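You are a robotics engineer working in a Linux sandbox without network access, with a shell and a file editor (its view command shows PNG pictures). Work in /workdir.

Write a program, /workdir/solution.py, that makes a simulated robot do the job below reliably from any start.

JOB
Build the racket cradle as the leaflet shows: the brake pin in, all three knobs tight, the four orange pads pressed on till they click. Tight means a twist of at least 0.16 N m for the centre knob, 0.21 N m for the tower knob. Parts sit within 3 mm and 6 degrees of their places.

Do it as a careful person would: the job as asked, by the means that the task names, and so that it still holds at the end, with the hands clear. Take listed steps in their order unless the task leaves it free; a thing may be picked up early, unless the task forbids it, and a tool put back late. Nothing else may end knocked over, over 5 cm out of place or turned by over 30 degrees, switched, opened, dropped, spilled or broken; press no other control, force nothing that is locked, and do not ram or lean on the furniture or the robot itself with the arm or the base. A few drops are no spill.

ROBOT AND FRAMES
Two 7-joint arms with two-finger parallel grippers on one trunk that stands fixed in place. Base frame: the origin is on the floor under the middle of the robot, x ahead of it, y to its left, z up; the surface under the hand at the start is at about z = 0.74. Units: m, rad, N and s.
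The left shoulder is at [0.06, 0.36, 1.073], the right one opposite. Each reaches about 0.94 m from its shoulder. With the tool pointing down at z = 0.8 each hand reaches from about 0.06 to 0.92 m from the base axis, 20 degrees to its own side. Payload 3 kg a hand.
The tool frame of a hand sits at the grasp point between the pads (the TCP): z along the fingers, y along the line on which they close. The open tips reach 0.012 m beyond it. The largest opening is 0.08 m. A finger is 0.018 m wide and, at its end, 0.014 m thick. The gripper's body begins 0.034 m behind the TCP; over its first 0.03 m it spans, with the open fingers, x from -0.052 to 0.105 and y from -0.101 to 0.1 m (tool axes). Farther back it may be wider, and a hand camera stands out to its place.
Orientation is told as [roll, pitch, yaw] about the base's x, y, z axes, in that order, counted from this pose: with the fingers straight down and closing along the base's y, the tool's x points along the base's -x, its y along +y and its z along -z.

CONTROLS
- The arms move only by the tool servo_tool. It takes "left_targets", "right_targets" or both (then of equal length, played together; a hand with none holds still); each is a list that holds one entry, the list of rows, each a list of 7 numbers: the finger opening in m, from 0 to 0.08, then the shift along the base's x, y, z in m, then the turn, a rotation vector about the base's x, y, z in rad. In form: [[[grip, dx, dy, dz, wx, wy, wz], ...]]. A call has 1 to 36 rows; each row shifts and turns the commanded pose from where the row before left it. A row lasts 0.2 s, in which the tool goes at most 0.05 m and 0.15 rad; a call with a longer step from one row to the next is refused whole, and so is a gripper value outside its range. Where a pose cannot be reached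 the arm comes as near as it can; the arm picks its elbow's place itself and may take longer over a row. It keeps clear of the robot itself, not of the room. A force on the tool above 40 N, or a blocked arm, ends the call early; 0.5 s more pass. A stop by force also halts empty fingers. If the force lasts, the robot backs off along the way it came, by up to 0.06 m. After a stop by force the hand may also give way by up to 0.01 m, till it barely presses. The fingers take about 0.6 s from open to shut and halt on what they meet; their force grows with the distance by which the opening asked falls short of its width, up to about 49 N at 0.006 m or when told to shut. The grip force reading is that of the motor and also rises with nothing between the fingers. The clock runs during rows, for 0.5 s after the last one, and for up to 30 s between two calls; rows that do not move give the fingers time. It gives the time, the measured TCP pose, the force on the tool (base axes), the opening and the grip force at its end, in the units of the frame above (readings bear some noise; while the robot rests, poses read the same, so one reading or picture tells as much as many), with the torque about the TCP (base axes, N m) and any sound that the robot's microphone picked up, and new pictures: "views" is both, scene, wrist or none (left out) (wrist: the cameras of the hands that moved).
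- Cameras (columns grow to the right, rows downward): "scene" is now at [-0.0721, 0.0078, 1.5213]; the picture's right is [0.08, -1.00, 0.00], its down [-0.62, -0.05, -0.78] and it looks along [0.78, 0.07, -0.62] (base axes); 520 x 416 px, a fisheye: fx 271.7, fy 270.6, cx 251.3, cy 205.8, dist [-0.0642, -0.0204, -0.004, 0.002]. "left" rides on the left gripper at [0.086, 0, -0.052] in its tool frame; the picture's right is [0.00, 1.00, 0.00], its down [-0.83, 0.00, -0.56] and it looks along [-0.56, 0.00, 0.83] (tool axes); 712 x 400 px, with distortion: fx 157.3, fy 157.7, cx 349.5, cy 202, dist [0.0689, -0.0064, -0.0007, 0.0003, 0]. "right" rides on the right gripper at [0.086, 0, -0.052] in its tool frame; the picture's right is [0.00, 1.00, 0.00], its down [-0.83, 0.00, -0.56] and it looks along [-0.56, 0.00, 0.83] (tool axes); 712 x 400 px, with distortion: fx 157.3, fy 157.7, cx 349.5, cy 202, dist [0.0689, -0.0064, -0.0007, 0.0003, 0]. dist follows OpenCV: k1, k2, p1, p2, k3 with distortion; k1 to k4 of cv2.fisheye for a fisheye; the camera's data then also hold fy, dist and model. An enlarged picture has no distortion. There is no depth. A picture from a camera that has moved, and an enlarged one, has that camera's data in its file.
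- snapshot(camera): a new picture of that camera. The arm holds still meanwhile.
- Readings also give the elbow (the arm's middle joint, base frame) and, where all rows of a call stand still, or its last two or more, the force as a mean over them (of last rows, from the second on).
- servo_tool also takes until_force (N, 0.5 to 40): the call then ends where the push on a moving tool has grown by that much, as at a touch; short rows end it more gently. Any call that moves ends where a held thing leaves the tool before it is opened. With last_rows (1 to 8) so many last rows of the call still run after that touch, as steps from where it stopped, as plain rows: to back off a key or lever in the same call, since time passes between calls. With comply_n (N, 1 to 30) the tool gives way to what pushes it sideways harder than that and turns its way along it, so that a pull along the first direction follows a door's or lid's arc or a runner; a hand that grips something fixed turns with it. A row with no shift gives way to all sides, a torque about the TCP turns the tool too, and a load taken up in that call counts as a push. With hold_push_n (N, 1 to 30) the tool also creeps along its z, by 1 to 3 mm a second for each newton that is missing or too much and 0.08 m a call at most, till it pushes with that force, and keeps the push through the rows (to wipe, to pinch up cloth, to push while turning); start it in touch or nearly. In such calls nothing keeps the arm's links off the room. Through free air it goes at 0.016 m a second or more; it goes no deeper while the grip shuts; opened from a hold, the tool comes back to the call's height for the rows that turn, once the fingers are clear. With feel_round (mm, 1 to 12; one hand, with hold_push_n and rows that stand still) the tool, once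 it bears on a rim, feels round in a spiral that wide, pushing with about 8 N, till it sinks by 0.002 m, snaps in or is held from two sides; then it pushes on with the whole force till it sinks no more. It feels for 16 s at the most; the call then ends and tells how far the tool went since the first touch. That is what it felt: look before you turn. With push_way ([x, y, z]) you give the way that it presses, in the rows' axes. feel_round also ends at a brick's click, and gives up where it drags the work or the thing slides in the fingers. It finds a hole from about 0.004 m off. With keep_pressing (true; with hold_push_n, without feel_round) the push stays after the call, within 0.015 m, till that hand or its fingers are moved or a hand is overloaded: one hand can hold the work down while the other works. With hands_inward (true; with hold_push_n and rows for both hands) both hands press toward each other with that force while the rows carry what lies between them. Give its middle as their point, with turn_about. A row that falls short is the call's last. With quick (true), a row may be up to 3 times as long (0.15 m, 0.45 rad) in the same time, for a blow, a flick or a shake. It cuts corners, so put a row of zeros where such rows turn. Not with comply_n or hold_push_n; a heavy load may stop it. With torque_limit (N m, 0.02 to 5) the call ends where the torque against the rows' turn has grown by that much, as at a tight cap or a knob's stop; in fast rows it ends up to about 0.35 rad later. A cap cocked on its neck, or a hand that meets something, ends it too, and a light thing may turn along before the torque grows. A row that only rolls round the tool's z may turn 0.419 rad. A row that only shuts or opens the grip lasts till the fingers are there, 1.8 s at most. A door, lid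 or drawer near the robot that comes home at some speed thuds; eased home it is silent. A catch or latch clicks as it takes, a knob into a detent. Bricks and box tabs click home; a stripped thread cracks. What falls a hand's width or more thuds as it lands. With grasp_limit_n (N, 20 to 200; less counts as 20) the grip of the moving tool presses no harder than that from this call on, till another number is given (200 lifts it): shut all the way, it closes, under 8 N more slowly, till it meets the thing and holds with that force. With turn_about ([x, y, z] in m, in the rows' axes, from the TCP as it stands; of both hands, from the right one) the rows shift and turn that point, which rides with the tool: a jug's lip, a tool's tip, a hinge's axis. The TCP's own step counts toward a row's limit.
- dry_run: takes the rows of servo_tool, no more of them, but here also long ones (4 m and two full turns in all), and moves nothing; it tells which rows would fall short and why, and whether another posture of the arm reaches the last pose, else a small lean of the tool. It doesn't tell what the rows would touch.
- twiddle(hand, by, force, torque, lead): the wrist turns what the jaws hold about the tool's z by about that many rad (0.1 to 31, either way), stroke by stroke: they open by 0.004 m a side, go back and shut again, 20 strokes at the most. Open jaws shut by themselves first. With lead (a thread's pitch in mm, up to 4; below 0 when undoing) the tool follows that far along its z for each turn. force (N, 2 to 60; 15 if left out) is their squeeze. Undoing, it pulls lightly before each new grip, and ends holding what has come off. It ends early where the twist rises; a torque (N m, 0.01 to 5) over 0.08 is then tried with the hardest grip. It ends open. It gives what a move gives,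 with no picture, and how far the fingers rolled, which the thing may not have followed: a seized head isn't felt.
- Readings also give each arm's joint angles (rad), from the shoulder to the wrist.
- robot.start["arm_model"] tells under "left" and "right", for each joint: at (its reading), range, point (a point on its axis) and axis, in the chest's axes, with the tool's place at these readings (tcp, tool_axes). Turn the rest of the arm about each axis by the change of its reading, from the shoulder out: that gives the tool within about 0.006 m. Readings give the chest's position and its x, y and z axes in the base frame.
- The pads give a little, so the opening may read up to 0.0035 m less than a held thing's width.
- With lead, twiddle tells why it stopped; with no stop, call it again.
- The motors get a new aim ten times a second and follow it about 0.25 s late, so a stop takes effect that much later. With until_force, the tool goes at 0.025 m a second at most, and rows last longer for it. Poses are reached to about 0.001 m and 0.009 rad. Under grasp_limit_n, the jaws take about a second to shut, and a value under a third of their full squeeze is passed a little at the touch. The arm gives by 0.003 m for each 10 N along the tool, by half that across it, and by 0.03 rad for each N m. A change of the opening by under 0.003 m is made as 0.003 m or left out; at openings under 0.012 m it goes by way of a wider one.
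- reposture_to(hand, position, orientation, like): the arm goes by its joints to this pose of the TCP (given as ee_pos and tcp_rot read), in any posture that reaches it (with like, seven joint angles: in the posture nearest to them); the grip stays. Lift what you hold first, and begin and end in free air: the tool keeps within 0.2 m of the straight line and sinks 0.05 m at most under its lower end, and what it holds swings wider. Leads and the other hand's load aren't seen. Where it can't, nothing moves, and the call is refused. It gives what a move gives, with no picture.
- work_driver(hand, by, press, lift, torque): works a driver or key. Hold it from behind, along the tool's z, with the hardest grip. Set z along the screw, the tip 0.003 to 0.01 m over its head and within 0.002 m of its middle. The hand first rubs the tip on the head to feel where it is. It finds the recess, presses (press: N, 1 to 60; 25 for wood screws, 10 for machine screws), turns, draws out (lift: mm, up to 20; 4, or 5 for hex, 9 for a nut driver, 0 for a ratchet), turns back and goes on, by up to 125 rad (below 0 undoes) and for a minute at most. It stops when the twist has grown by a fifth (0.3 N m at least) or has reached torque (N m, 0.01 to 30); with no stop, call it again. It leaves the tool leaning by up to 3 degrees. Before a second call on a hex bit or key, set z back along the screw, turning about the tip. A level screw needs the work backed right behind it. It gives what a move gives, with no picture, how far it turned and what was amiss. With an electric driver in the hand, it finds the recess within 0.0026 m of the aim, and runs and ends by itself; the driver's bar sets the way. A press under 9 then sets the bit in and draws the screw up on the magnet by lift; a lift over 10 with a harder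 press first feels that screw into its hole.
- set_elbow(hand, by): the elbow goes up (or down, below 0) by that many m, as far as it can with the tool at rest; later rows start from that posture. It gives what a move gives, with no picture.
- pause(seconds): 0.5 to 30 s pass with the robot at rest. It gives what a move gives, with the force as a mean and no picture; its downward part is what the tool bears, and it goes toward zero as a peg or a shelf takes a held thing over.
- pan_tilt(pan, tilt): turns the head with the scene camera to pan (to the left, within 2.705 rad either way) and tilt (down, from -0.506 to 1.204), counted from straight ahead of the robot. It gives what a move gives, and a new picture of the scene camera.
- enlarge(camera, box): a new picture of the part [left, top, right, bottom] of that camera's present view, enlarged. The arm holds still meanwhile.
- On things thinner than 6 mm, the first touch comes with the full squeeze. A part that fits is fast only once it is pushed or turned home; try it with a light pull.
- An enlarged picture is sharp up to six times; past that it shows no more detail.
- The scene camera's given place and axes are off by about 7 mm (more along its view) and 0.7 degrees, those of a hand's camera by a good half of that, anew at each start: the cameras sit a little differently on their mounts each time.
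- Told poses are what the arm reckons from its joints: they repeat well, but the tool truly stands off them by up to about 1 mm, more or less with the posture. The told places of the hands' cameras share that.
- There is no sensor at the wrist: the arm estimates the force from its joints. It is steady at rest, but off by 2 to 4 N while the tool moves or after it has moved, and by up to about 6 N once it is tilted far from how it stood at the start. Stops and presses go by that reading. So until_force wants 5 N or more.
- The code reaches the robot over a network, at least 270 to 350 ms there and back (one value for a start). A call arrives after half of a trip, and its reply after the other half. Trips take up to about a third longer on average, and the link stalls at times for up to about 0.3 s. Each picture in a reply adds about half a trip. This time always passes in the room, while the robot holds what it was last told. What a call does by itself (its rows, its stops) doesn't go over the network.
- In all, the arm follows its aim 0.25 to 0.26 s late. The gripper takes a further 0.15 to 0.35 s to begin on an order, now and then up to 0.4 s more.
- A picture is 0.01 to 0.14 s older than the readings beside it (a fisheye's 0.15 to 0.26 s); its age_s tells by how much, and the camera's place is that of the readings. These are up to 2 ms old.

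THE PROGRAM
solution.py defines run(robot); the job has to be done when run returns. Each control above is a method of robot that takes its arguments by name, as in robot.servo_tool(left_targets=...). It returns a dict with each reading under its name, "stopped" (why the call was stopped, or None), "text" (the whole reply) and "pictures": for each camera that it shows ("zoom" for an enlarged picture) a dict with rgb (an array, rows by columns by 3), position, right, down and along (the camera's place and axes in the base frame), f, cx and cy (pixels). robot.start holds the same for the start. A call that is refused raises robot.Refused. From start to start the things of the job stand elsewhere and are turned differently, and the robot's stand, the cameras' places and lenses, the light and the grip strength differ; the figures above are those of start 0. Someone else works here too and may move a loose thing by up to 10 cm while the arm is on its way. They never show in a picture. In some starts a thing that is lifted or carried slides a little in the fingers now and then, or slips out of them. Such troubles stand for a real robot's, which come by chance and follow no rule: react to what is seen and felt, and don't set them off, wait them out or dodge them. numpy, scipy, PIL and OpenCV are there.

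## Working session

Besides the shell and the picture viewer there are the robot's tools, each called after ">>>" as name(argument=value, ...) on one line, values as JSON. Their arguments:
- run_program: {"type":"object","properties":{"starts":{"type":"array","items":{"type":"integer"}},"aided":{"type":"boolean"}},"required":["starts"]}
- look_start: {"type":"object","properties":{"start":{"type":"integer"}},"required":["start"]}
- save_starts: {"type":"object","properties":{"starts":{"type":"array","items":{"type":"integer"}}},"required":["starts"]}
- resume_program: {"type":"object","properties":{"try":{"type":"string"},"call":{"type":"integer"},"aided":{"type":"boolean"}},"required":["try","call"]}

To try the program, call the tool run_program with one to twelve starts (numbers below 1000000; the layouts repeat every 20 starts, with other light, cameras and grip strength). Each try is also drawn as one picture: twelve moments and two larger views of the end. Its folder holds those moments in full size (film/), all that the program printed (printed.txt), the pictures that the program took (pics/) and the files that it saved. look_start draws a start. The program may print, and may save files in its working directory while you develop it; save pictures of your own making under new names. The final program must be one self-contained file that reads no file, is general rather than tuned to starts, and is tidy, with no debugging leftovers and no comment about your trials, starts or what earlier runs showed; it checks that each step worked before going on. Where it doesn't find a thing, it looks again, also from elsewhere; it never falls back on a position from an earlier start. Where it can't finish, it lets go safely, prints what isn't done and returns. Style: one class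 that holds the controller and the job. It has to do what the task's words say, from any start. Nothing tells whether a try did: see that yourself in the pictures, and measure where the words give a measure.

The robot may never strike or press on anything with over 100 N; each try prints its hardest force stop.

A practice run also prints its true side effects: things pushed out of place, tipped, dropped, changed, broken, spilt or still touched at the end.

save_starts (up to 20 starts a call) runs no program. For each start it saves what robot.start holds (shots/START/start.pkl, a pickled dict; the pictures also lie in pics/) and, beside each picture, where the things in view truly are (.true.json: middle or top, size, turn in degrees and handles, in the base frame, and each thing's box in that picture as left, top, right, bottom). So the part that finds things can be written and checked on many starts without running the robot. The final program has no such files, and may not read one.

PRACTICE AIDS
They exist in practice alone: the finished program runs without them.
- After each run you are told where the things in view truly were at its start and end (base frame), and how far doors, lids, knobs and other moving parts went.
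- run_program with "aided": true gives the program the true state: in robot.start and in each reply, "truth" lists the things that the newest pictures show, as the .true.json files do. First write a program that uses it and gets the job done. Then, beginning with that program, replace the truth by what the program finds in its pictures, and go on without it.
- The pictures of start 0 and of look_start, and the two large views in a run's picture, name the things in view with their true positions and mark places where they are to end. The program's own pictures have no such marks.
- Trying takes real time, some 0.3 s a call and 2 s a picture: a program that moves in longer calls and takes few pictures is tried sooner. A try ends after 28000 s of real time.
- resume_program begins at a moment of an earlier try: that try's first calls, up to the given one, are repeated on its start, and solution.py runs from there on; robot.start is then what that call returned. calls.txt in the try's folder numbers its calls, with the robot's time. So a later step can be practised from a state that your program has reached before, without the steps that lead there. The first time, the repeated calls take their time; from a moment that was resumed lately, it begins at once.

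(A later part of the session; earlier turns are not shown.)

```bash
cd /workdir; cat src/e_reach.py
```

```text
# ----------------------------------------------------------------------------- reach and clearance

CELL = 2.0
MAP_CORNER = np.array([-300.0, -900.0])
MAP_SIZE = (800, 950)
BLOCKED = 3000.0


def arm_chain(model, start):
    chest = frame(np.array(start['chest position']) * 1000, np.array(start['chest axes']).T)
    axes = unit(np.array(model['axis']) @ chest[:3, :3].T)
    skew = np.cross(np.eye(3), axes[:, None])
    tool = frame(np.array(model['tcp']) * 1000, Rotation.from_matrix(np.array(model['tool_axes']).T).as_matrix())
    return Record(zero=np.array(model['at']), limits=np.array(model['range']), axes=axes, skew=skew,
                  square=skew @ skew, points=apply(chest, np.array(model['point']) * 1000), tool=chest @ tool)


def forward(chain, joints):
    """The tool's pose, and a point on each joint's axis with its direction."""
    angles = (joints - chain.zero)[:, None, None]
    turns = np.eye(3) + np.sin(angles) * chain.skew + (1 - np.cos(angles)) * chain.square
    matrix, shift, points, axes = np.eye(3), np.zeros(3), np.zeros((7, 3)), np.zeros((7, 3))
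    for i in range(7):
        points[i], axes[i] = matrix @ chain.points[i] + shift, matrix @ chain.axes[i]
        matrix = matrix @ turns[i]
        shift = points[i] - matrix @ chain.points[i]
    return frame(shift, matrix) @ chain.tool, points, axes


def posture_of(chain, joints):
    tool, points, axes = forward(chain, joints)
    return Record(joints=joints, tool=tool, points=points, axes=axes)


def solve(chain, joints, pose, spare, free=np.ones(7)):
    """The posture that reaches a pose with the least motion of the free joints, or None if it is near a limit."""
    for _ in range(12):
        posture = posture_of(chain, joints)
        turn = pose[:3, :3] @ posture.tool[:3, :3].T
        miss = np.r_[(pose - posture.tool)[:3, 3] / 1000, (turn - turn.T)[[2, 0, 1], [1, 2, 0]] / 2]
        if np.abs(miss).max() < 1e-3:
            room = np.ptp(chain.limits, axis=1) / 2 - np.abs(joints - chain.limits.mean(1))
            return posture if min(room.min(), joints[3] - 0.55) > spare else None
        slopes = np.hstack([cross(posture.axes, posture.tool[:3, 3] - posture.points) / 1000, posture.axes]) * free[:, None]
        step = slopes @ np.linalg.solve(slopes.T @ slopes + 1e-4 * np.eye(6), miss)
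        joints = joints + step / max(1, np.abs(step).max() / 0.5)
    return None


def elbow_up(chain, pose, spare=0.12):
    """The posture that reaches a pose with the elbow straight above the line from shoulder to wrist, or None."""
    way = pose[:3, 3] - 207 * pose[:3, 2] - chain.points[1]
    bearing, middle = np.arctan2(way[1], way[0]), chain.limits[6].mean()
    roll = (np.arctan2(-pose[0, 1], pose[1, 1]) - bearing) * np.sign(chain.axes[6, 2])
    roll = (roll - middle + np.pi) % (2 * np.pi) - np.pi + middle
    guess = np.array([bearing * np.sign(chain.axes[0, 2]), 0.2, 0, 2, 0, 1, roll])
    return solve(chain, guess, pose, spare, np.arange(7) != 2)


def follow(chain, joints, poses):
    """The postures in which the arm goes through the poses by itself, or None if it can't."""
    postures = []
    for pose in poses:
        postures.append(solve(chain, postures[-1].joints if postures else joints, pose, 0.02))
        if not postures[-1]:
            return None
    return postures


def poses_between(start, end, step=48.0, turn=0.145):
    shift, spin = (end - start)[:3, 3], rotvec(end[:3, :3] @ start[:3, :3].T)
    count = max(1, int(np.ceil(max(norm(shift) / step, norm(spin) / turn))))
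    return [frame(start[:3, 3] + share * shift, rot(*share * spin) @ start[:3, :3])
            for share in np.arange(1, count + 1) / count]


def raised(pose, level):
    return shifted(pose, max(0, level - pose[2, 3]) * UP)


def tool_axes(yaw, tilt=0.0):
    """The tool turned about the vertical; a positive tilt lowers its camera and lifts its fingers."""
    return rot(0, 0, yaw) @ rot(0, -tilt, 0) @ FINGERS_DOWN


def slant(tools):
    return np.arccos(np.clip(-tools[..., 2, 2], -1, 1))


def stretch(chain, tools):
    """The distance from the shoulder to the wrist."""
    to_flange = tools[..., :3, 3] - 207 * tools[..., :3, 2] - chain.points[1]
    along = (to_flange * tools[..., :3, 2]).sum(-1)
    return np.hypot(along, np.sqrt(np.maximum(norm(to_flange) ** 2 - along ** 2, 0)) - 88)


def box_points(x, y, z, pitch=7.0):
    """Points all over the faces of a box."""
    low, high = np.transpose([x, y, z])
    ticks = [np.linspace(a, b, int(np.ceil((b - a) / pitch)) + 1) for a, b in zip(low, high)]
    points = np.stack(np.meshgrid(*ticks), -1).reshape(-1, 3)
    return points[((points == low) | (points == high)).any(1)]


PALM = np.vstack([box_points((-21, 21), (-102, 102), (-43, -36)), box_points((-31, 31), (-102, 102), (-100, -58), 11),
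                  box_points((-54, -34), (-19, 19), (-84, -45), 10), box_points((30, 90), (-10, 10), (-80, -60), 10),
                  box_points((76, 108), (-14, 14), (-76, -45), 9), box_points((-45, 45), (-45, 45), (-170, -105), 22)])
FINGER = np.vstack([box_points((-9, 9), (0, 14.2), (-7, 12), 5), box_points((-10, 10), (6, 20.5), (-17, -16), 5),
                    box_points((-10.5, 10.5), (9, 26.5), (-26, -25), 6)])
HAND_CORNERS = np.vstack([box_points((-31, 31), (-102, 102), (-100, -36), 110), box_points((80, 108), (-14, 14), (-76, -45), 40)])
BALL = 58 * np.vstack([np.c_[circle(np.cos(dip), count=count), np.full(count, -np.sin(dip))]
                       for dip, count in ((0, 24), (0.68, 20), (0.98, 14), (1.25, 8), (QUARTER_TURN, 1))])


def hand_points(*openings):
    return np.vstack([PALM] + [(FINGER + (0, opening / 2, 0)) * (1, side, 1) for opening in openings for side in (-1, 1)])


def link_points(posture):
    """Points on the underside and the flanks of the arm; the elbow is broad, and the forearm bows toward the robot's middle."""
    upper_arm, elbow, wrist, flange = posture.points[[2, 3, 5, 6]]
    inward = posture.axes[5] * posture.axes[0, 2]
    middles = [upper_arm] + [flange - back * posture.tool[:3, 2] for back in (15, 80, 135)]
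    middles += [wrist + share * (elbow - wrist) + bow * inward
                for share, bow in ((0, 0), (0, 75), (0.18, 70), (0.36, 40), (0.5, 0), (0.75, 0), (1, 0))]
    middles += [elbow + side * posture.axes[3] for side in (-55, 55)]
    return (np.array(middles)[:, None] + BALL).reshape(-1, 3)


def height_map(things):
    """The height of the highest surface over each cell of the table."""
    ground = np.full(MAP_SIZE, TABLE, np.float32)
    for thing in things:
        for solid in thing.shape.solids:
            corners = apply(thing.pose, solid.corners)
            cells = np.clip((corners[:, :2] - MAP_CORNER) / CELL, 0, np.array(MAP_SIZE) - 2)
            low, high = cells.min(0).astype(int), cells.max(0).astype(int) + 2
            mask = cv2.fillConvexPoly(np.zeros(high - low, np.uint8),
                                      cv2.convexHull(((cells - low)[:, ::-1] * 8).astype(np.int32)), 1, cv2.LINE_8, 3)
            spots = (np.argwhere(mask) + low) * CELL + MAP_CORNER - thing.pose[:2, 3]
            normals = solid.normals @ thing.pose[:3, :3].T
            roof = normals[:, 2] > 0.2
            tops = thing.pose[2, 3] + ((solid.offsets[roof] - spots @ normals[roof, :2].T) / normals[roof, 2]).min(1)
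            window = ground[low[0]:high[0], low[1]:high[1]]
            window[mask > 0] = np.maximum(window[mask > 0], np.minimum(tops, corners[:, 2].max()))
    return ground


def widened(ground, margin):
    size = 2 * round(margin / CELL) + 1
    return cv2.dilate(ground, np.ones((size, size), np.uint8))


def under(ground, points):
    cells = np.clip(np.rint((points[:, :2] - MAP_CORNER) / CELL).astype(int), 0, np.array(MAP_SIZE) - 1)
    return ground[cells[:, 0], cells[:, 1]]


def overlap(ground, points):
    """How far the points would have to rise to be clear of everything under them."""
    return float((under(ground, points) - points[:, 2]).max())


def alike(one, other):
    """Tells whether two poses are turned much the same way, and stand about above one another."""
    return norm((one - other)[:2, 3]) < 30 and np.abs(one - other)[:3, :3].max() < 0.25


# ---------------------------------------------------------------------------------- grips and seats

X, Y, Z = np.eye(3)

# The leaflet's steps in their order: the part, the number of the step whose part carries it, and its seat on that.
STEPS = [('base', None, None), ('ring', 0, frame(40 * Z)), ('bar', 0, frame(49 * Z)), ('pin', 0, frame((55, 0, 22))),
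         ('centre knob', 0, frame(61 * Z))]
STEPS += [(kind, 2, frame(axes=rot(0, 0, yaw)) @ frame((x, 0, z)))
          for kind, x, z in (('block', 149, 12), ('arm', 160, 62), ('support', 160, 72), ('tower knob', 160, 84))
          for yaw in (0, HALF_TURN)]
STEPS += [('pad', arm, frame((-66.4, y, 40.6))) for arm in (7, 8) for y in (-88.5, 88.5)]

# Where a part can be held, best first: the point, the line on which the fingers close (None: any diameter), the width.
HOLDS = {'ring': [((0, 0, 4.5), None, 46)],
         'bar': [((0, 0, 6), Y, 45), ((-25, 0, 6), Y, 45), ((25, 0, 6), Y, 45)],
         'pin': [((0, 0, z), None, 18) for z in (49, 53, 44)] + [((0, 0, z), None, 8) for z in (24, 16)],
         'centre knob': [((0, 0, 12), None, 38)],
         'tower knob': [((0, 0, 12), None, 32)],
         'block': [((0, 0, z), axis, width) for z in (47, 25, 3) for axis, width in ((Y, 32), (X, 46))]
         + [((0, 0, 25), Z, 50)],
         'arm': [((-10, 0, 5), X, 48), ((3, 0, 5), Y, 40)],
         'support': [((-10, 0, 6), Y, 26), ((0, 0, 6), Y, 26), ((-50, 0, 42), Y, 17), ((-20.5, 0, 6), X, 69),
                     ((-20.5, 0, 12), X, 69), ((-11, 0, 6), Z, 12)],
         'pad': [((0, 0, 16), None, 24), ((0, 0, 20), None, 24)]}
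# Further holds that only serve to move a part about on the table.
SPARE_HOLDS = {'pin': [((0, 0, 28.5), Z, 57), ((0, 0, 8), None, 8)], 'pad': [((0, 0, 13.5), Z, 27)],
               'arm': [((10, 0, 4), Y, 40)] + [((-66.4, side * 88.5, 28), None, 12) for side in (-1, 1)],
               'ring': [((0, 0, 4.5), Z, 9)], 'centre knob': [((0, 0, 9), Z, 18)], 'tower knob': [((0, 0, 9), Z, 18)]}
BOSS_HOLDS = [((0, 0, 40), None, 47)]
ROD_HOLDS = [((side * 149.5, 0, 70), X, 29) for side in (-1, 1)]

# Heights above its seat: where a part meets its rod, below which it is surely on, where it stops short of the seat
# until it is screwed or pressed on; and how much sooner than that it may be let go, to slide down by itself.
FITS = {kind: Record(entry=entry, on=on, short=short, slack=slack) for kind, (entry, on, short, slack) in {
    'ring': (39, 14, 0, 3), 'bar': (30, 6, 0, 1), 'pin': (39, 19, 0, 15), 'centre knob': (18, 12, 6, 3),
    'block': (89, 25, 0, 14), 'arm': (39, 15, 0, 4), 'support': (29, 8.5, 0, 6), 'tower knob': (17, 12.5, 7, 3),
    'pad': (15.5, 8, 3, 3)}.items()}
# Where the fingertips press a part home, and how wide they stand open to straddle its rods.
PRESSES = {'ring': ((0, 0, 9), 25), 'bar': ((0, 0, 12), 25), 'pin': ((0, 0, 57), 0), 'block': ((0, 0, 50), 21),
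           'arm': ((-11, 0, 10), 22), 'support': ((-11, 0, 12), 18), 'pad': ((0, 0, 27), 0)}
# These overhang the block, and may tip forward on their rods until the tower knob clamps them.
TIPPING = ('arm', 'support')
KNOBS = ('centre knob', 'tower knob')
SOFT = ('pad',)


def is_round(kind):
    return HOLDS[kind][0][1] is None


def likenesses(kind):
    """The turns that leave a part looking the same."""
    count = 24 if is_round(kind) else 2 if kind in ('bar', 'block') else 1
    turns = [frame(axes=rot(0, 0, 2 * np.pi * i / count)) for i in range(count)]
    if kind in ('ring', 'block'):
        turns += [turned(turn, (HALF_TURN, 0, 0), SHAPES[kind].middle) for turn in turns]
    return np.array(turns)


def all_holds(kind):
    return HOLDS[kind] + SPARE_HOLDS.get(kind, [])


def grips_of(part, holds, ground):
    """The tool poses in which the hand has room to take the part from above, each with a cost."""
    own = height_map([part])
    maps = [(extra, gap, np.maximum(widened(ground, margin), widened(own, 2)), widened(ground, margin))
            for extra, gap, margin in ((0, 7, 5), (0.6, 5, 2), (1.6, 3.2, 2))]
    grips = []
    for rank, (point, axis, width) in enumerate(holds):
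        if axis is not None:
            lines = [part.pose[:3, :3] @ axis]
        elif 0.25 < lean(part.pose) < HALF_TURN - 0.25:
            lines = [unit(cross(part.pose[:3, 2], UP))]
        else:
            lines = [part.pose[:3, :3] @ rot(0, 0, np.pi * i / 12) @ X for i in range(12)]
        hands = {gap: (hand_points(min(80, width + 2 * gap)), hand_points(width)[len(PALM):]) for _, gap, *_ in maps}
        for line in [side * line for line in lines if abs(line[2]) < 0.3 for side in (-1, 1)]:
            down = downward(line)
            square = np.arctan2(cross(down, -part.pose[:3, 2]) @ line, -down @ part.pose[:3, 2])
            for tilt in (square if abs(square) < 0.8 else 0, *np.outer((-1, 1), (0.2, 0.4, 0.55, 0.7, 0.82)).ravel()):
                along = rot(*tilt * line) @ down
                tool = frame(apply(part.pose, point), np.column_stack([cross(line, along), line, along]))
                for extra, gap, with_part, without in maps:
                    opened, shut = hands[gap]
                    rise = max(0, 1.2 + max(overlap(with_part, apply(tool, opened)), overlap(without, apply(tool, shut))))
                    if rise < 9.6 * np.cos(tilt) + 8 * abs(np.sin(tilt)):
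                        grips.append(Record(tool=shifted(tool, rise * UP), width=width, point=np.array(point, float),
                                            opening=min(80, width + 2 * gap),
                                            cost=0.25 * rank + extra + 0.04 * rise + 1.5 * abs(tilt)))
                        break
    return grips
```

```bash
cd /workdir; sed -n 1,480p src/f_job.py
```

```text
# ---------------------------------------------------------------------------------- the controller

HOMES = {'left': frame((330, 445, 1120), tool_axes(-QUARTER_TURN)), 'right': frame((300, -580, 1120), FINGERS_DOWN)}
SURE, PLAIN = 0.4, 0.62  # How well a picture must bear out a part to count at all, and to be beyond doubt.
LONGEST_STRETCH = 714.0
LAMP = np.array([-488.0, -181.0])  # The lamp's pole, from the table's near left corner.
REACH = {'tower knob': (365, 770), 'pad': (365, 820)}  # How near to a shoulder and how far from it these can be fastened.
TIGHT = 0.4
STROKE = 2.0
PITCH = 1.0


class CradleBuilder:
    """Holds what is known of the table, moves the arms and builds the cradle.

    A step that goes wrong raises RuntimeError; it is then tried afresh from a new look.
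    """

    def __init__(self, robot):
        self.robot = robot
        self.readings = dict(robot.start)
        self.things = []
        self.bounds = np.array([(150, -900), (FAR, 900)])
        self.left, self.right = self.hands = [self.new_hand(name) for name in HOMES]
        self.busy = None
        self.base = None
        self.cradle = []
        self.last_seen = {kind: [] for kind in PARTS}
        self.blanks = {kind: [] for kind in PARTS}
        self.clicks = 0
        self.doubts = []

    def new_hand(self, name):
        start = self.robot.start
        hand = Record(name=name, chain=arm_chain(start['arm_model'][name], start), opening=80.0, held=None, grasp=None,
                      held_width=0.0, bias=np.zeros(3), source=None, room=80.0, mount=np.eye(4), tint=TABLE_TINT,
                      home=HOMES[name], barred=[])
        picture = start['pictures'][name]
        axes = Rotation.from_matrix(np.transpose([picture['right'], picture['down'], picture['along']])).as_matrix()
        hand.camera = inverse(self.tool(hand)) @ frame(np.array(picture['position']) * 1000, axes)
        hand.lens = Record(f=picture['f'], axis=np.array([picture['cx'], picture['cy']]), bend=picture['dist'][:2],
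                           size=np.array(picture['rgb'].shape[1::-1]))
        return hand

    # Readings and plain moves

    def call(self, control, **arguments):
        reply = getattr(self.robot, control)(**arguments)
        self.readings.update(reply)
        self.clicks += any(sound in str(reply.get('heard')) for sound in ('snap', 'click'))
        return reply

    def tool(self, hand):
        axes = Rotation.from_euler('xyz', self.readings[f'{hand.name}_tcp_rot']).as_matrix() @ FINGERS_DOWN
        return frame(np.array(self.readings[f'{hand.name}_ee_pos']) * 1000, axes)

    def joints(self, hand):
        return np.array(self.readings[f'{hand.name}_joint angles'])

    def width(self, hand):
        return self.readings[f'{hand.name}_gripper_width'] * 1000

    def play(self, hand, poses, **options):
        """Moves the tool through the poses, one to a row, and returns the last reply."""
        poses = [self.tool(hand), *poses]
        rows = [np.r_[hand.opening / 1000, (b - a)[:3, 3] / 1000, rotvec(b[:3, :3] @ a[:3, :3].T)].tolist()
                for a, b in zip(poses, poses[1:])]
        for first in range(0, len(rows), 36):
            reply = self.call('servo_tool', **{f'{hand.name}_targets': [rows[first:first + 36]]}, **options)
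            self.check_hold(hand, reply)
            if reply['stopped']:
                break
        return reply

    def move(self, hand, goal, step=20.0):
        """Moves straight through free air, unless the hand is as good as there."""
        miss = goal - self.tool(hand)
        if norm(miss[:3, 3]) > 2.5 or np.abs(miss[:3, :3]).max() > 0.02:
            self.arrive(hand, goal, self.play(hand, poses_between(self.tool(hand), goal, step)))

    def swing_to(self, hand, goal, joints):
        """Goes to the goal by the joints, and ends with the elbow up; tells whether the robot agreed to."""
        angles = Rotation.from_matrix(goal[:3, :3] @ FINGERS_DOWN).as_euler('xyz')
        try:
            reply = self.call('reposture_to', hand=hand.name, position=(goal[:3, 3] / 1000).tolist(),
                              orientation=angles.tolist(), like=joints.tolist())
        except self.robot.Refused:
            return False
        self.check_hold(hand, reply)
        self.arrive(hand, goal, reply)
        return True

    def arrive(self, hand, goal, reply):
        if reply['stopped'] or norm((goal - self.tool(hand))[:3, 3]) > 15:
            hand.barred.append(goal)
            raise RuntimeError(f'the {hand.name} arm stopped: {reply["stopped"] or "it fell short"}')

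    def feel_down(self, hand, goal, force=7.0, step=4.0):
        """Moves toward the goal until something is met, and tells how far above it the tool stopped."""
        self.play(hand, poses_between(self.tool(hand), goal, step=step), until_force=force)
        return self.tool(hand)[2, 3] - goal[2, 3]

    def lift(self, hand, by):
        if stopped := self.play(hand, poses_between(self.tool(hand), shifted(self.tool(hand), by * UP), step=12))['stopped']:
            raise RuntimeError(f'the {hand.name} arm stopped: {stopped}')

    def draw_up(self, hand, by):
        """Lifts the held part gently; tells whether it came free."""
        poses = poses_between(self.tool(hand), shifted(self.tool(hand), by * UP), step=3)
        return not self.play(hand, poses, until_force=14)['stopped']

    def jaws(self, hand, opening, **options):
        hand.opening = float(opening)
        self.play(hand, [self.tool(hand)], **options)

    def check_hold(self, hand, reply):
        """If the part has left the fingers, notes where it has to be looked for."""
        if hand.held and (self.width(hand) < hand.held_width - 6 or 'left the tool' in (reply['stopped'] or '')):
            part, hand.held = hand.held, None
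            self.last_seen[part.kind].append(self.tool(hand)[:3, 3])
            self.jaws(hand, hand.room)
            raise RuntimeError(f'the {part.kind} slipped out of the fingers')

    # Ways through the room

    def ground(self, margin, heights=None):
        """The heights that a hand has to stay above."""
        return widened(height_map(self.things) if heights is None else heights, margin)

    def has_room(self, hand, posture, ground):
        """Tells whether the arm keeps off the table's things, the wall, the lamp, both shoulders and the other hand's home."""
        links = link_points(posture)
        points = np.vstack([links, apply(posture.tool, HAND_CORNERS)])
        (x, y, z), corner = points.T, self.bounds.diagonal()
        taken = (y > corner[1] - 20) | (norm(points[:, :2] - corner - LAMP) < 32)
        for other in self.hands:
            taken |= (norm((points - other.chain.points[1])[:, :2]) < (105 if other is hand else 140)) & (z < 1150)
        taken |= (z > 1085) & (x < 450) & (y < -450 if hand is self.left else y > 365)
        return not taken.any() and overlap(ground, links) < 3

    def reaches(self, hand, tool, ground):
        """Tells whether the arm has room for a pose, and has not already failed to get to one like it."""
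        posture = not any(alike(tool, pose) for pose in hand.barred) and elbow_up(hand.chain, tool)
        return bool(posture) and self.has_room(hand, posture, ground)

    def outline_points(self, hand):
        if hand.held:
            return np.vstack([hand_points(self.width(hand)), apply(hand.grasp, hand.held.shape.skin)])
        return hand_points(self.width(hand), hand.opening)

    def legs(self, hand, stops, ground):
        """The postures from stop to stop, or None.

        The first and the last leg are straight; those between go by the joints where the elbow would drift outward.
        """
        legs, joints = [], self.joints(hand)
        for index, (start, stop) in enumerate(zip([self.tool(hand), *stops], stops)):
            postures = follow(hand.chain, joints, poses_between(start, stop, 50, 0.25))
            clear = postures and (index == 0 or all(self.has_room(hand, posture, ground) for posture in postures))
            by_joints = 0 < index < len(stops) - 1 and not (clear and abs(postures[-1].joints[2]) < 0.35)
            if by_joints:
                end = elbow_up(hand.chain, stop, 0.08)
                count = end and int(np.abs(end.joints - joints).max() / 0.04) + 2
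                postures = end and [posture_of(hand.chain, between) for between in np.linspace(joints, end.joints, count)]
                clear = end and all(self.has_room(hand, posture, ground) for posture in postures[count // 4::3])
            if not clear:
                return None
            joints = postures[-1].joints
            legs.append(Record(stop=stop, postures=postures, by_joints=by_joints))
        return legs

    def route(self, hand, goal):
        """The lowest way to the goal, or None: up, then across and round in some order, then down."""
        a, b, points, ground = self.tool(hand), goal, self.outline_points(hand), self.ground(10)
        middle = (a[:3, 3] + b[:3, 3]) / 4 + np.r_[hand.chain.points[1, :2] + (450, 0), min(a[2, 3], b[2, 3])] / 2
        ways = [[a, b], [a, frame(b[:3, 3], a[:3, :3]), b], [a, frame(a[:3, 3], b[:3, :3]), b],
                [a, frame(middle, a[:3, :3]), frame(middle, b[:3, :3]), b], [a, frame(middle, FINGERS_DOWN), b]]
        levels = [8 + max(pose[2, 3] + overlap(ground, apply(pose, points)) for p, q in zip([a, *way], way)
                          for pose in poses_between(p, q, 12, 0.1)) for way in ways]
        for extra, index in itertools.product((0, 70), np.argsort(levels + 25 * np.arange(len(ways)))):
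            level = levels[index] + extra
            for _ in range(4):
                legs = self.legs(hand, [raised(stop, level) for stop in ways[index]] + [goal], ground)
                if not legs:
                    break
                lack = max([overlap(ground, apply(posture.tool, points)) + 8
                            for leg in legs if leg.by_joints for posture in leg.postures], default=0)
                if lack < 1:
                    return legs
                level = max(level, min(a[2, 3], b[2, 3])) + lack + 4
        return None

    def travel(self, hand, goal):
        """Takes the hand, and what it holds, over everything on the table to the goal."""
        if self.busy not in (None, hand):
            self.park(self.busy)
        self.busy = hand
        for leg in self.route(hand, goal) or [None]:
            if leg and not leg.by_joints:
                self.move(hand, leg.stop, 25 if leg.stop is goal or hand.held else 48)
            elif not (leg and (self.swing_to(hand, leg.stop, leg.postures[-1].joints) or self.lead_along(hand, leg))):
                hand.barred.append(goal)
                raise RuntimeError(f'the {hand.name} arm finds no way')
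        if not hand.held and abs(self.width(hand) - hand.opening) > 2.5:
            self.jaws(hand, hand.opening)

    def lead_along(self, hand, leg):
        """Leads the tool in rows along a leg that was meant for the joints; tells whether the arm had room for that."""
        stops, ground = [self.tool(hand)] + [posture.tool for posture in leg.postures[::-3][::-1]], self.ground(10)
        poses = [pose for a, b in zip(stops, stops[1:]) for pose in poses_between(a, b, 25)]
        postures = follow(hand.chain, self.joints(hand), poses)
        if not (postures and all(self.has_room(hand, posture, ground) for posture in postures[len(postures) // 4:])):
            return False
        self.arrive(hand, leg.stop, self.play(hand, poses))
        return True

    def park(self, hand):
        self.busy = hand
        self.travel(hand, hand.home)
        self.busy = None

    # Looking

    def picture(self, hand, point=None, radius=None):
        """An enlarged picture of the ball around a point, or of all that the hand's camera sees, once the arm is at rest."""
        self.check_hold(hand, self.call('pause', seconds=0.5))
        lens, tool = hand.lens, self.tool(hand)
        middle, half = lens.size / 2, lens.size / 2
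        if point is not None:
            local = apply(inverse(tool @ hand.camera @ hand.mount), point + radius * np.r_[np.eye(3)[:2], -np.eye(3)[:2],
                                                                                           [0.5 * UP, -0.5 * UP]])
            flat = np.clip(local[:, :2] / np.maximum(local[:, 2:], 5), -2, 2)
            square = np.minimum(norm(flat) ** 2, 5)[:, None]
            pixels = flat * (1 + lens.bend[0] * square + lens.bend[1] * square ** 2) * lens.f + lens.axis
            pixels = np.clip(pixels, 0, lens.size)
            half = half * np.clip((np.ptp(pixels, axis=0) / lens.size).max(), 1 / 6, 1)
            middle = np.clip((pixels.min(0) + pixels.max(0)) / 2, half, lens.size - half)
        corners = [round(float(edge)) for edge in (*(middle - half), *(middle + half))]
        view = view_of(self.call('enlarge', camera=hand.name, box=corners)['pictures']['zoom'], tool @ hand.camera, hand.mount)
        view.masks = colour_masks(view, hand.tint)
        view.screens = [Record(kind='hand', shape=hand_shape(self.width(hand)), pose=tool)]
        if hand.held:
            hand.held.pose = tool @ hand.grasp
            view.screens.append(hand.held)
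        return view

    def look(self, hand, point, offset, radius):
        """Takes a picture of the ball around a point; with the other hand if this one is empty and can't get there."""
        for viewer in [hand] if hand.held else sorted(self.hands, key=lambda other: other is not hand):
            tool = self.viewpoint(viewer, point, offset, radius)
            if tool is not None:
                self.travel(viewer, tool)
                return self.picture(viewer, point, radius)
        raise RuntimeError(f'the {hand.name} hand finds no place to look from')

    def viewpoint(self, hand, point, offset, radius):
        """The tool's pose that brings its camera as near to the offset from a point as the arm allows, or None."""
        ground, points, now = self.ground(10), self.outline_points(hand), self.tool(hand)
        inward = unit((hand.chain.points[1] + (400, 0, 0) - point) * (1, 1, 0))
        yaws = np.r_[np.arctan2(-now[1, 0], -now[0, 0]), np.arange(-12, 12) * np.pi / 12]
        options = []
        for yaw, tilt, back in itertools.product(yaws, (0, 0.3, -0.3), (0, 50, 110, 180, 260)):
            axes, eye = tool_axes(yaw, tilt), point + offset + back * inward
            tool = frame(eye - axes @ hand.camera[:3, 3], axes)
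            across, down, along = (point - eye) @ axes @ hand.camera[:3, :3]
            high = np.arctan2(down, along) - np.arctan2(radius, norm(point - eye)) * 0.75
            if abs(across) < along and down < 0.15 * along and stretch(hand.chain, tool) < LONGEST_STRETCH:
                turn = np.arccos(np.clip((np.trace(now[:3, :3].T @ axes) - 1) / 2, -1, 1))
                cost = 0.3 * turn + 2 * abs(tilt) + back / 50 + 8 * max(0, -0.9 - high) + self.effort(hand, tool)
                options.append((cost, tool))
        best = (np.inf, None)
        for cost, tool in sorted(options, key=lambda option: option[0])[:150]:
            rise = max(0, 12 + overlap(ground, apply(tool, points))) if cost < best[0] else BLOCKED
            if rise < 250 and cost + rise / 60 < best[0] and self.reaches(hand, shifted(tool, rise * UP), ground):
                best = (cost + rise / 60, shifted(tool, rise * UP))
        return best[1]

    def hand_near(self, point):
        return min(self.hands, key=lambda hand: norm((point - hand.chain.points[1])[:2]) - 120 * (hand is self.busy))

    def of(self, kind):
        return [thing for thing in self.things if thing.kind == kind]

    def loose(self, kind=None):
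        return [thing for thing in self.things if thing.kind in PARTS and not thing.carrier and kind in (None, thing.kind)]

    def sure(self, kind):
        return [part for part in self.loose(kind) if part.score >= SURE]

    def without(self, *gone):
        return [thing for thing in self.things if not any(thing is other for other in gone)]

    def notice(self, view, wanted=PARTS):
        """Follows the loose parts that the view shows, and looks for those that are not where they were."""
        for thing in self.loose():
            others = self.without(thing)
            if shown_share(view, thing, others) > 0.75:
                trials = [copied(thing), copied(thing)]
                slide(view, trials[1], 10, others)
                for trial in trials:
                    refine([view], trial, [4, 4, 0.4, 0.003, 0.003, 0.1], reaches_for(view, trial, 2.5), others)
                best = max(trials, key=lambda trial: rate([view], trial, others))
                thing.score, thing.pose = best.score, best.pose if best.score > SURE else thing.pose
        for least, kind in itertools.product((PLAIN, SURE), PARTS):
            if self.missing(kind) and (kind in wanted or least > SURE):
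                known = self.without(*(thing for thing in self.loose() if thing.score < SURE))
                found = list(filter(self.credible, detect(view, kind, known, self.bounds + [[-20], [20]], least)))
                for shelf in known if wanted == [kind] and least == SURE else []:
                    if shelf.kind in ('bar', 'arm') and shelf.carrier and not found:
                        found = list(filter(self.credible, detect_on(shelf, view, kind, known)))
                self.things += found
                ranked = sorted(self.loose(kind), key=lambda thing: thing.score)
                for thing in ranked[:max(0, len(self.of(kind)) - SHAPES[kind].count)]:
                    self.forget(thing)

    def missing(self, kind):
        return SHAPES[kind].count - len(self.of(kind)) + sum(thing.score < SURE for thing in self.loose(kind))

    def credible(self, find):
        """A faint find is not believed off the table, or where a close look has shown nothing of its kind."""
        spot = centre(find)
        on_table = (spot[:2] > self.bounds[0]).all() and (spot[:2] < self.bounds[1]).all()
        return find.score > PLAIN or on_table and all(norm(spot - blank) > 30 for blank in self.blanks[find.kind])

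    def forget(self, part):
        self.things = self.without(part)
        self.last_seen[part.kind].append(centre(part))

    def overlook(self, point, offset=(-70, 0, 390), wanted=PARTS):
        view = self.look(self.hand_near(point), np.r_[point[:2], TABLE + 10], np.array(offset), 215)
        self.notice(view, wanted)
        return view

    def search(self, kind):
        """Looks for the missing parts of a kind where they were last seen and on the trays; if none shows, everywhere."""
        likely, trays = [], [centre(tray) for tray in self.things if tray.kind in TRAYS]
        for place in [centre(part) for part in self.loose(kind) if part.score < SURE] + self.last_seen[kind][:-5:-1] + trays:
            likely += [place] if all(norm((place - other)[:2]) > 70 for other in likely) else []
        (near, right), (_, left) = self.bounds
        grid = [np.array([x, y, TABLE]) for x in np.arange(near + 100, 950, 190) for y in np.linspace(right + 130, left - 150, 6)]
        grid.sort(key=lambda place: min(norm(place - other) for other in likely))
        offsets = [(-70, 0, 340), (0, 110, 260), (0, -110, 260)]
        for index, (offset, place) in enumerate(itertools.product(offsets, likely + grid)):
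            if not self.missing(kind) or index >= len(likely) and self.sure(kind):
                return
            with contextlib.suppress(RuntimeError):
                self.overlook(place, offset, [kind])
        if not self.sure(kind):
            raise LookupError(f'no {kind} is to be seen on the table')

    def inspect(self, hand, part):
        """Measures a loose part in two close views; returns it, or the one of its kind that now lies there, or None."""
        kind, radius, point = part.kind, part.shape.radius, centre(part)
        height = max(150, 1.3 * radius + 40) * UP
        lying = 0.8 < lean(part.pose) < 2.4
        side = 75 * unit(part.pose[:3, 2] * (1, 1, 0)) if lying else 45 * unit(self.tool(hand)[:3, 1] * (1, 1, 0))
        views = [self.look(hand, point, height + side, radius + 60)]
        self.notice(views[0], [kind])
        others = self.without(part, *(thing for thing in self.loose(kind) if norm(centre(thing) - point) < 20))
        slide(views[0], part, 10, others)
        views.append(self.look(hand, point, height - side, radius + 60))
        around = point[:2] + [[-radius - 15], [radius + 15]]
        rivals = [part] + [rival for view in views for rival in detect(view, kind, others, around, 0.25)]
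        best = max(rivals, key=lambda rival: settle(views, rival, others))
        if best.score < 0.3:
            self.things = others
            self.forget(part)
            self.blanks[kind].append(point)
            self.notice(views[1], [kind])
            return None
        if kind == 'pad':
            find_hole_end(views, best)
            settle(views, best, others, 1.5)
        best.pose, best.score = grounded(best, others), max(best.score, SURE + 0.05)
        self.things = others + [best]
        return best

    def survey(self):
        """Finds the table, what stands on it and the parts, and calibrates both cameras."""
        views = []
        for hand, place in ((self.right, (400, -300, 1110)), (self.left, (400, 200, 1110))):
            self.travel(hand, frame(place, FINGERS_DOWN))
            views.append(self.picture(hand))
            self.take_tint(hand, views[-1], np.array([(450, -450), (950, 450)]))
        self.base = self.find_fixture('base', views, self.bounds)
        self.cradle.append(self.base)
        self.bounds, middle = table_bounds(views, self.base), centre(self.base)
        trays = [self.find_fixture(kind, views, np.where(keep, self.bounds, middle[1]))
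                 for kind, keep in zip(TRAYS, ([[1, 0], [1, 1]], [[1, 1], [1, 0]]))]
        self.find_rear()
        for hand, tray in zip(self.hands, trays):
            self.calibrate(hand, tray)
        self.find_rear()

    def take_tint(self, hand, view, bounds):
        hand.tint = table_tint(view, bounds, self.things)
        view.masks = colour_masks(view, hand.tint)

    def find_rear(self):
        """Finds the bar and the leaflet behind the base; if the leaflet doesn't show, all room behind the bar is shunned."""
        middle, others, bars, leaflets = centre(self.base), self.without(*self.of('bar'), *self.of('leaflet')), [], []
        bounds = np.array([(middle[0] + 130, self.bounds[0, 1]), self.bounds[1]])
        for hand, side in ((self.left, 0), (self.right, -60), (self.left, 160), (self.right, -220)):
            view = self.look(hand, middle + (150, 0, -30), np.array([-150, side, 400]), 330)
            bars = detect(view, 'bar', others, self.bounds, SURE)[:1] or bars
            leaflets += find_leaflet(view, others + bars, bounds) if bars else []
            if any(leaflet.score > 0.88 for leaflet in leaflets):
                break
        behind = thing_of('leaflet', frame(bars[0].pose[:3, 3] + 85 * X if bars else self.base.pose[:3, 3] + 280 * X))
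        self.things = others + bars + [max(leaflets + [behind], key=lambda leaflet: leaflet.score)]

    def find_fixture(self, kind, views, bounds):
        """Takes the best match in the views; while there is none, looks from further places."""
        views = list(views)
        for place in [(560, 100, 1110), (560, -250, 1110), (560, 380, 1110), None]:
            found = [thing for view in views for thing in detect(view, kind, self.without(*self.of(kind)), bounds, 0.35)]
            if found:
                self.things.append(max(found, key=lambda thing: thing.score))
                return self.things[-1]
            if place:
                hand = self.hand_near(np.array(place))
                self.travel(hand, frame(place, FINGERS_DOWN))
                views = [self.picture(hand)]
        raise LookupError(f'the {kind} is not to be seen')

    def calibrate(self, hand, tray):
        """Finds how the camera sits on the hand from the parts on a tray, seen with the hand turned several ways."""
        wanted = [kind for kind in PARTS if (kind in ('arm', 'support')) == (hand is self.left) and kind != 'bar']
        first = self.look(hand, centre(tray), np.array([-70, 0, 390]), 215)
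        self.take_tint(hand, first, self.bounds)
        settle([first], tray, self.things, 10)
        self.notice(first, wanted)
        marks = [thing for thing in self.loose() if thing.kind in wanted and thing.score > 0.5 and lean(thing.pose) < 0.1]
        for mark in marks:
            mark.pose = resting(mark.shape, rot(0, 0, heading(mark.pose)), centre(mark), self.things)
        middle, ground, views = np.r_[min(centre(tray)[0], 720), centre(tray)[1], TABLE], self.ground(10), [first]
        for x, y, yaw in ((-60, 0, -1.7), (-25, -45, 0), (85, 45, 0), (0, 0, 1.7), (-70, 0, 1.9)):
            pose = frame(middle + (x, y, 160), tool_axes(yaw))
            if self.reaches(hand, pose, ground):
                self.travel(hand, pose)
                views.append(self.picture(hand, middle, 135))
        sightings = [sighting(view, mark, self.things) for view in views for mark in marks]
        hand.mount = fit_mount([seen for seen in sightings if seen], marks, hand.mount)
        first.pose = first.told @ hand.mount
        settle([first], tray, self.things, 8)
        self.notice(first, wanted)

    # Planning

    def plan(self, part, seats, slack, others=None, grips=None):
        """The cheapest way for one hand to take the part to one of the seats, or None.

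        The hand may let go up to slack mm above the seat where it has no room further down.
        """
        heights = height_map(self.without(part) if others is None else others)
        grips = grips_of(part, HOLDS[part.kind], heights) if grips is None else grips
        if not grips:
            return None
        takes = np.array([grip.tool for grip in grips])
        puts = seats[None] @ (inverse(part.pose) @ takes)[:, None]
        turns = np.arccos(np.clip(((seats * part.pose)[:, :3, :3].sum((1, 2)) - 1) / 2, -1, 1))
        awkward = (np.array([[grip.cost] for grip in grips]) + 0.1 * turns + 0.6 * slant(puts) ** 2
                   + 2 * np.maximum(-puts[..., 2, 0] - 0.3, 0))
        costs = np.array([awkward + self.effort(hand, puts) + self.effort(hand, takes)[:, None] + 0.2 * (hand is not self.busy)
                          for hand in self.hands])
        grounds = [self.ground(margin, heights) for margin in (5, 2)]
        known = {}

        def room(side, tool, grip, least):
            """How far the hand must stay above the pose, and what that costs; None if it can't get there."""
            key = side, grip.opening, grip.width, least, (np.round(tool, 2) + 0).tobytes()
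            if key not in known:
                points = apply(tool, hand_points(grip.opening, grip.width))
                rises = [max(0, 1.2 + overlap(ground, points)) for ground in grounds]
                cost, rise = min((0.6 * index + 0.08 * rise + BLOCKED * (rise > least), rise) for index, rise in enumerate(rises))
                fits = cost < BLOCKED and all(self.reaches(self.hands[side], shifted(tool, up * UP), grounds[0])
                                              for up in (rise, 70))
                known[key] = (cost, rise) if fits else None
            return known[key]
```

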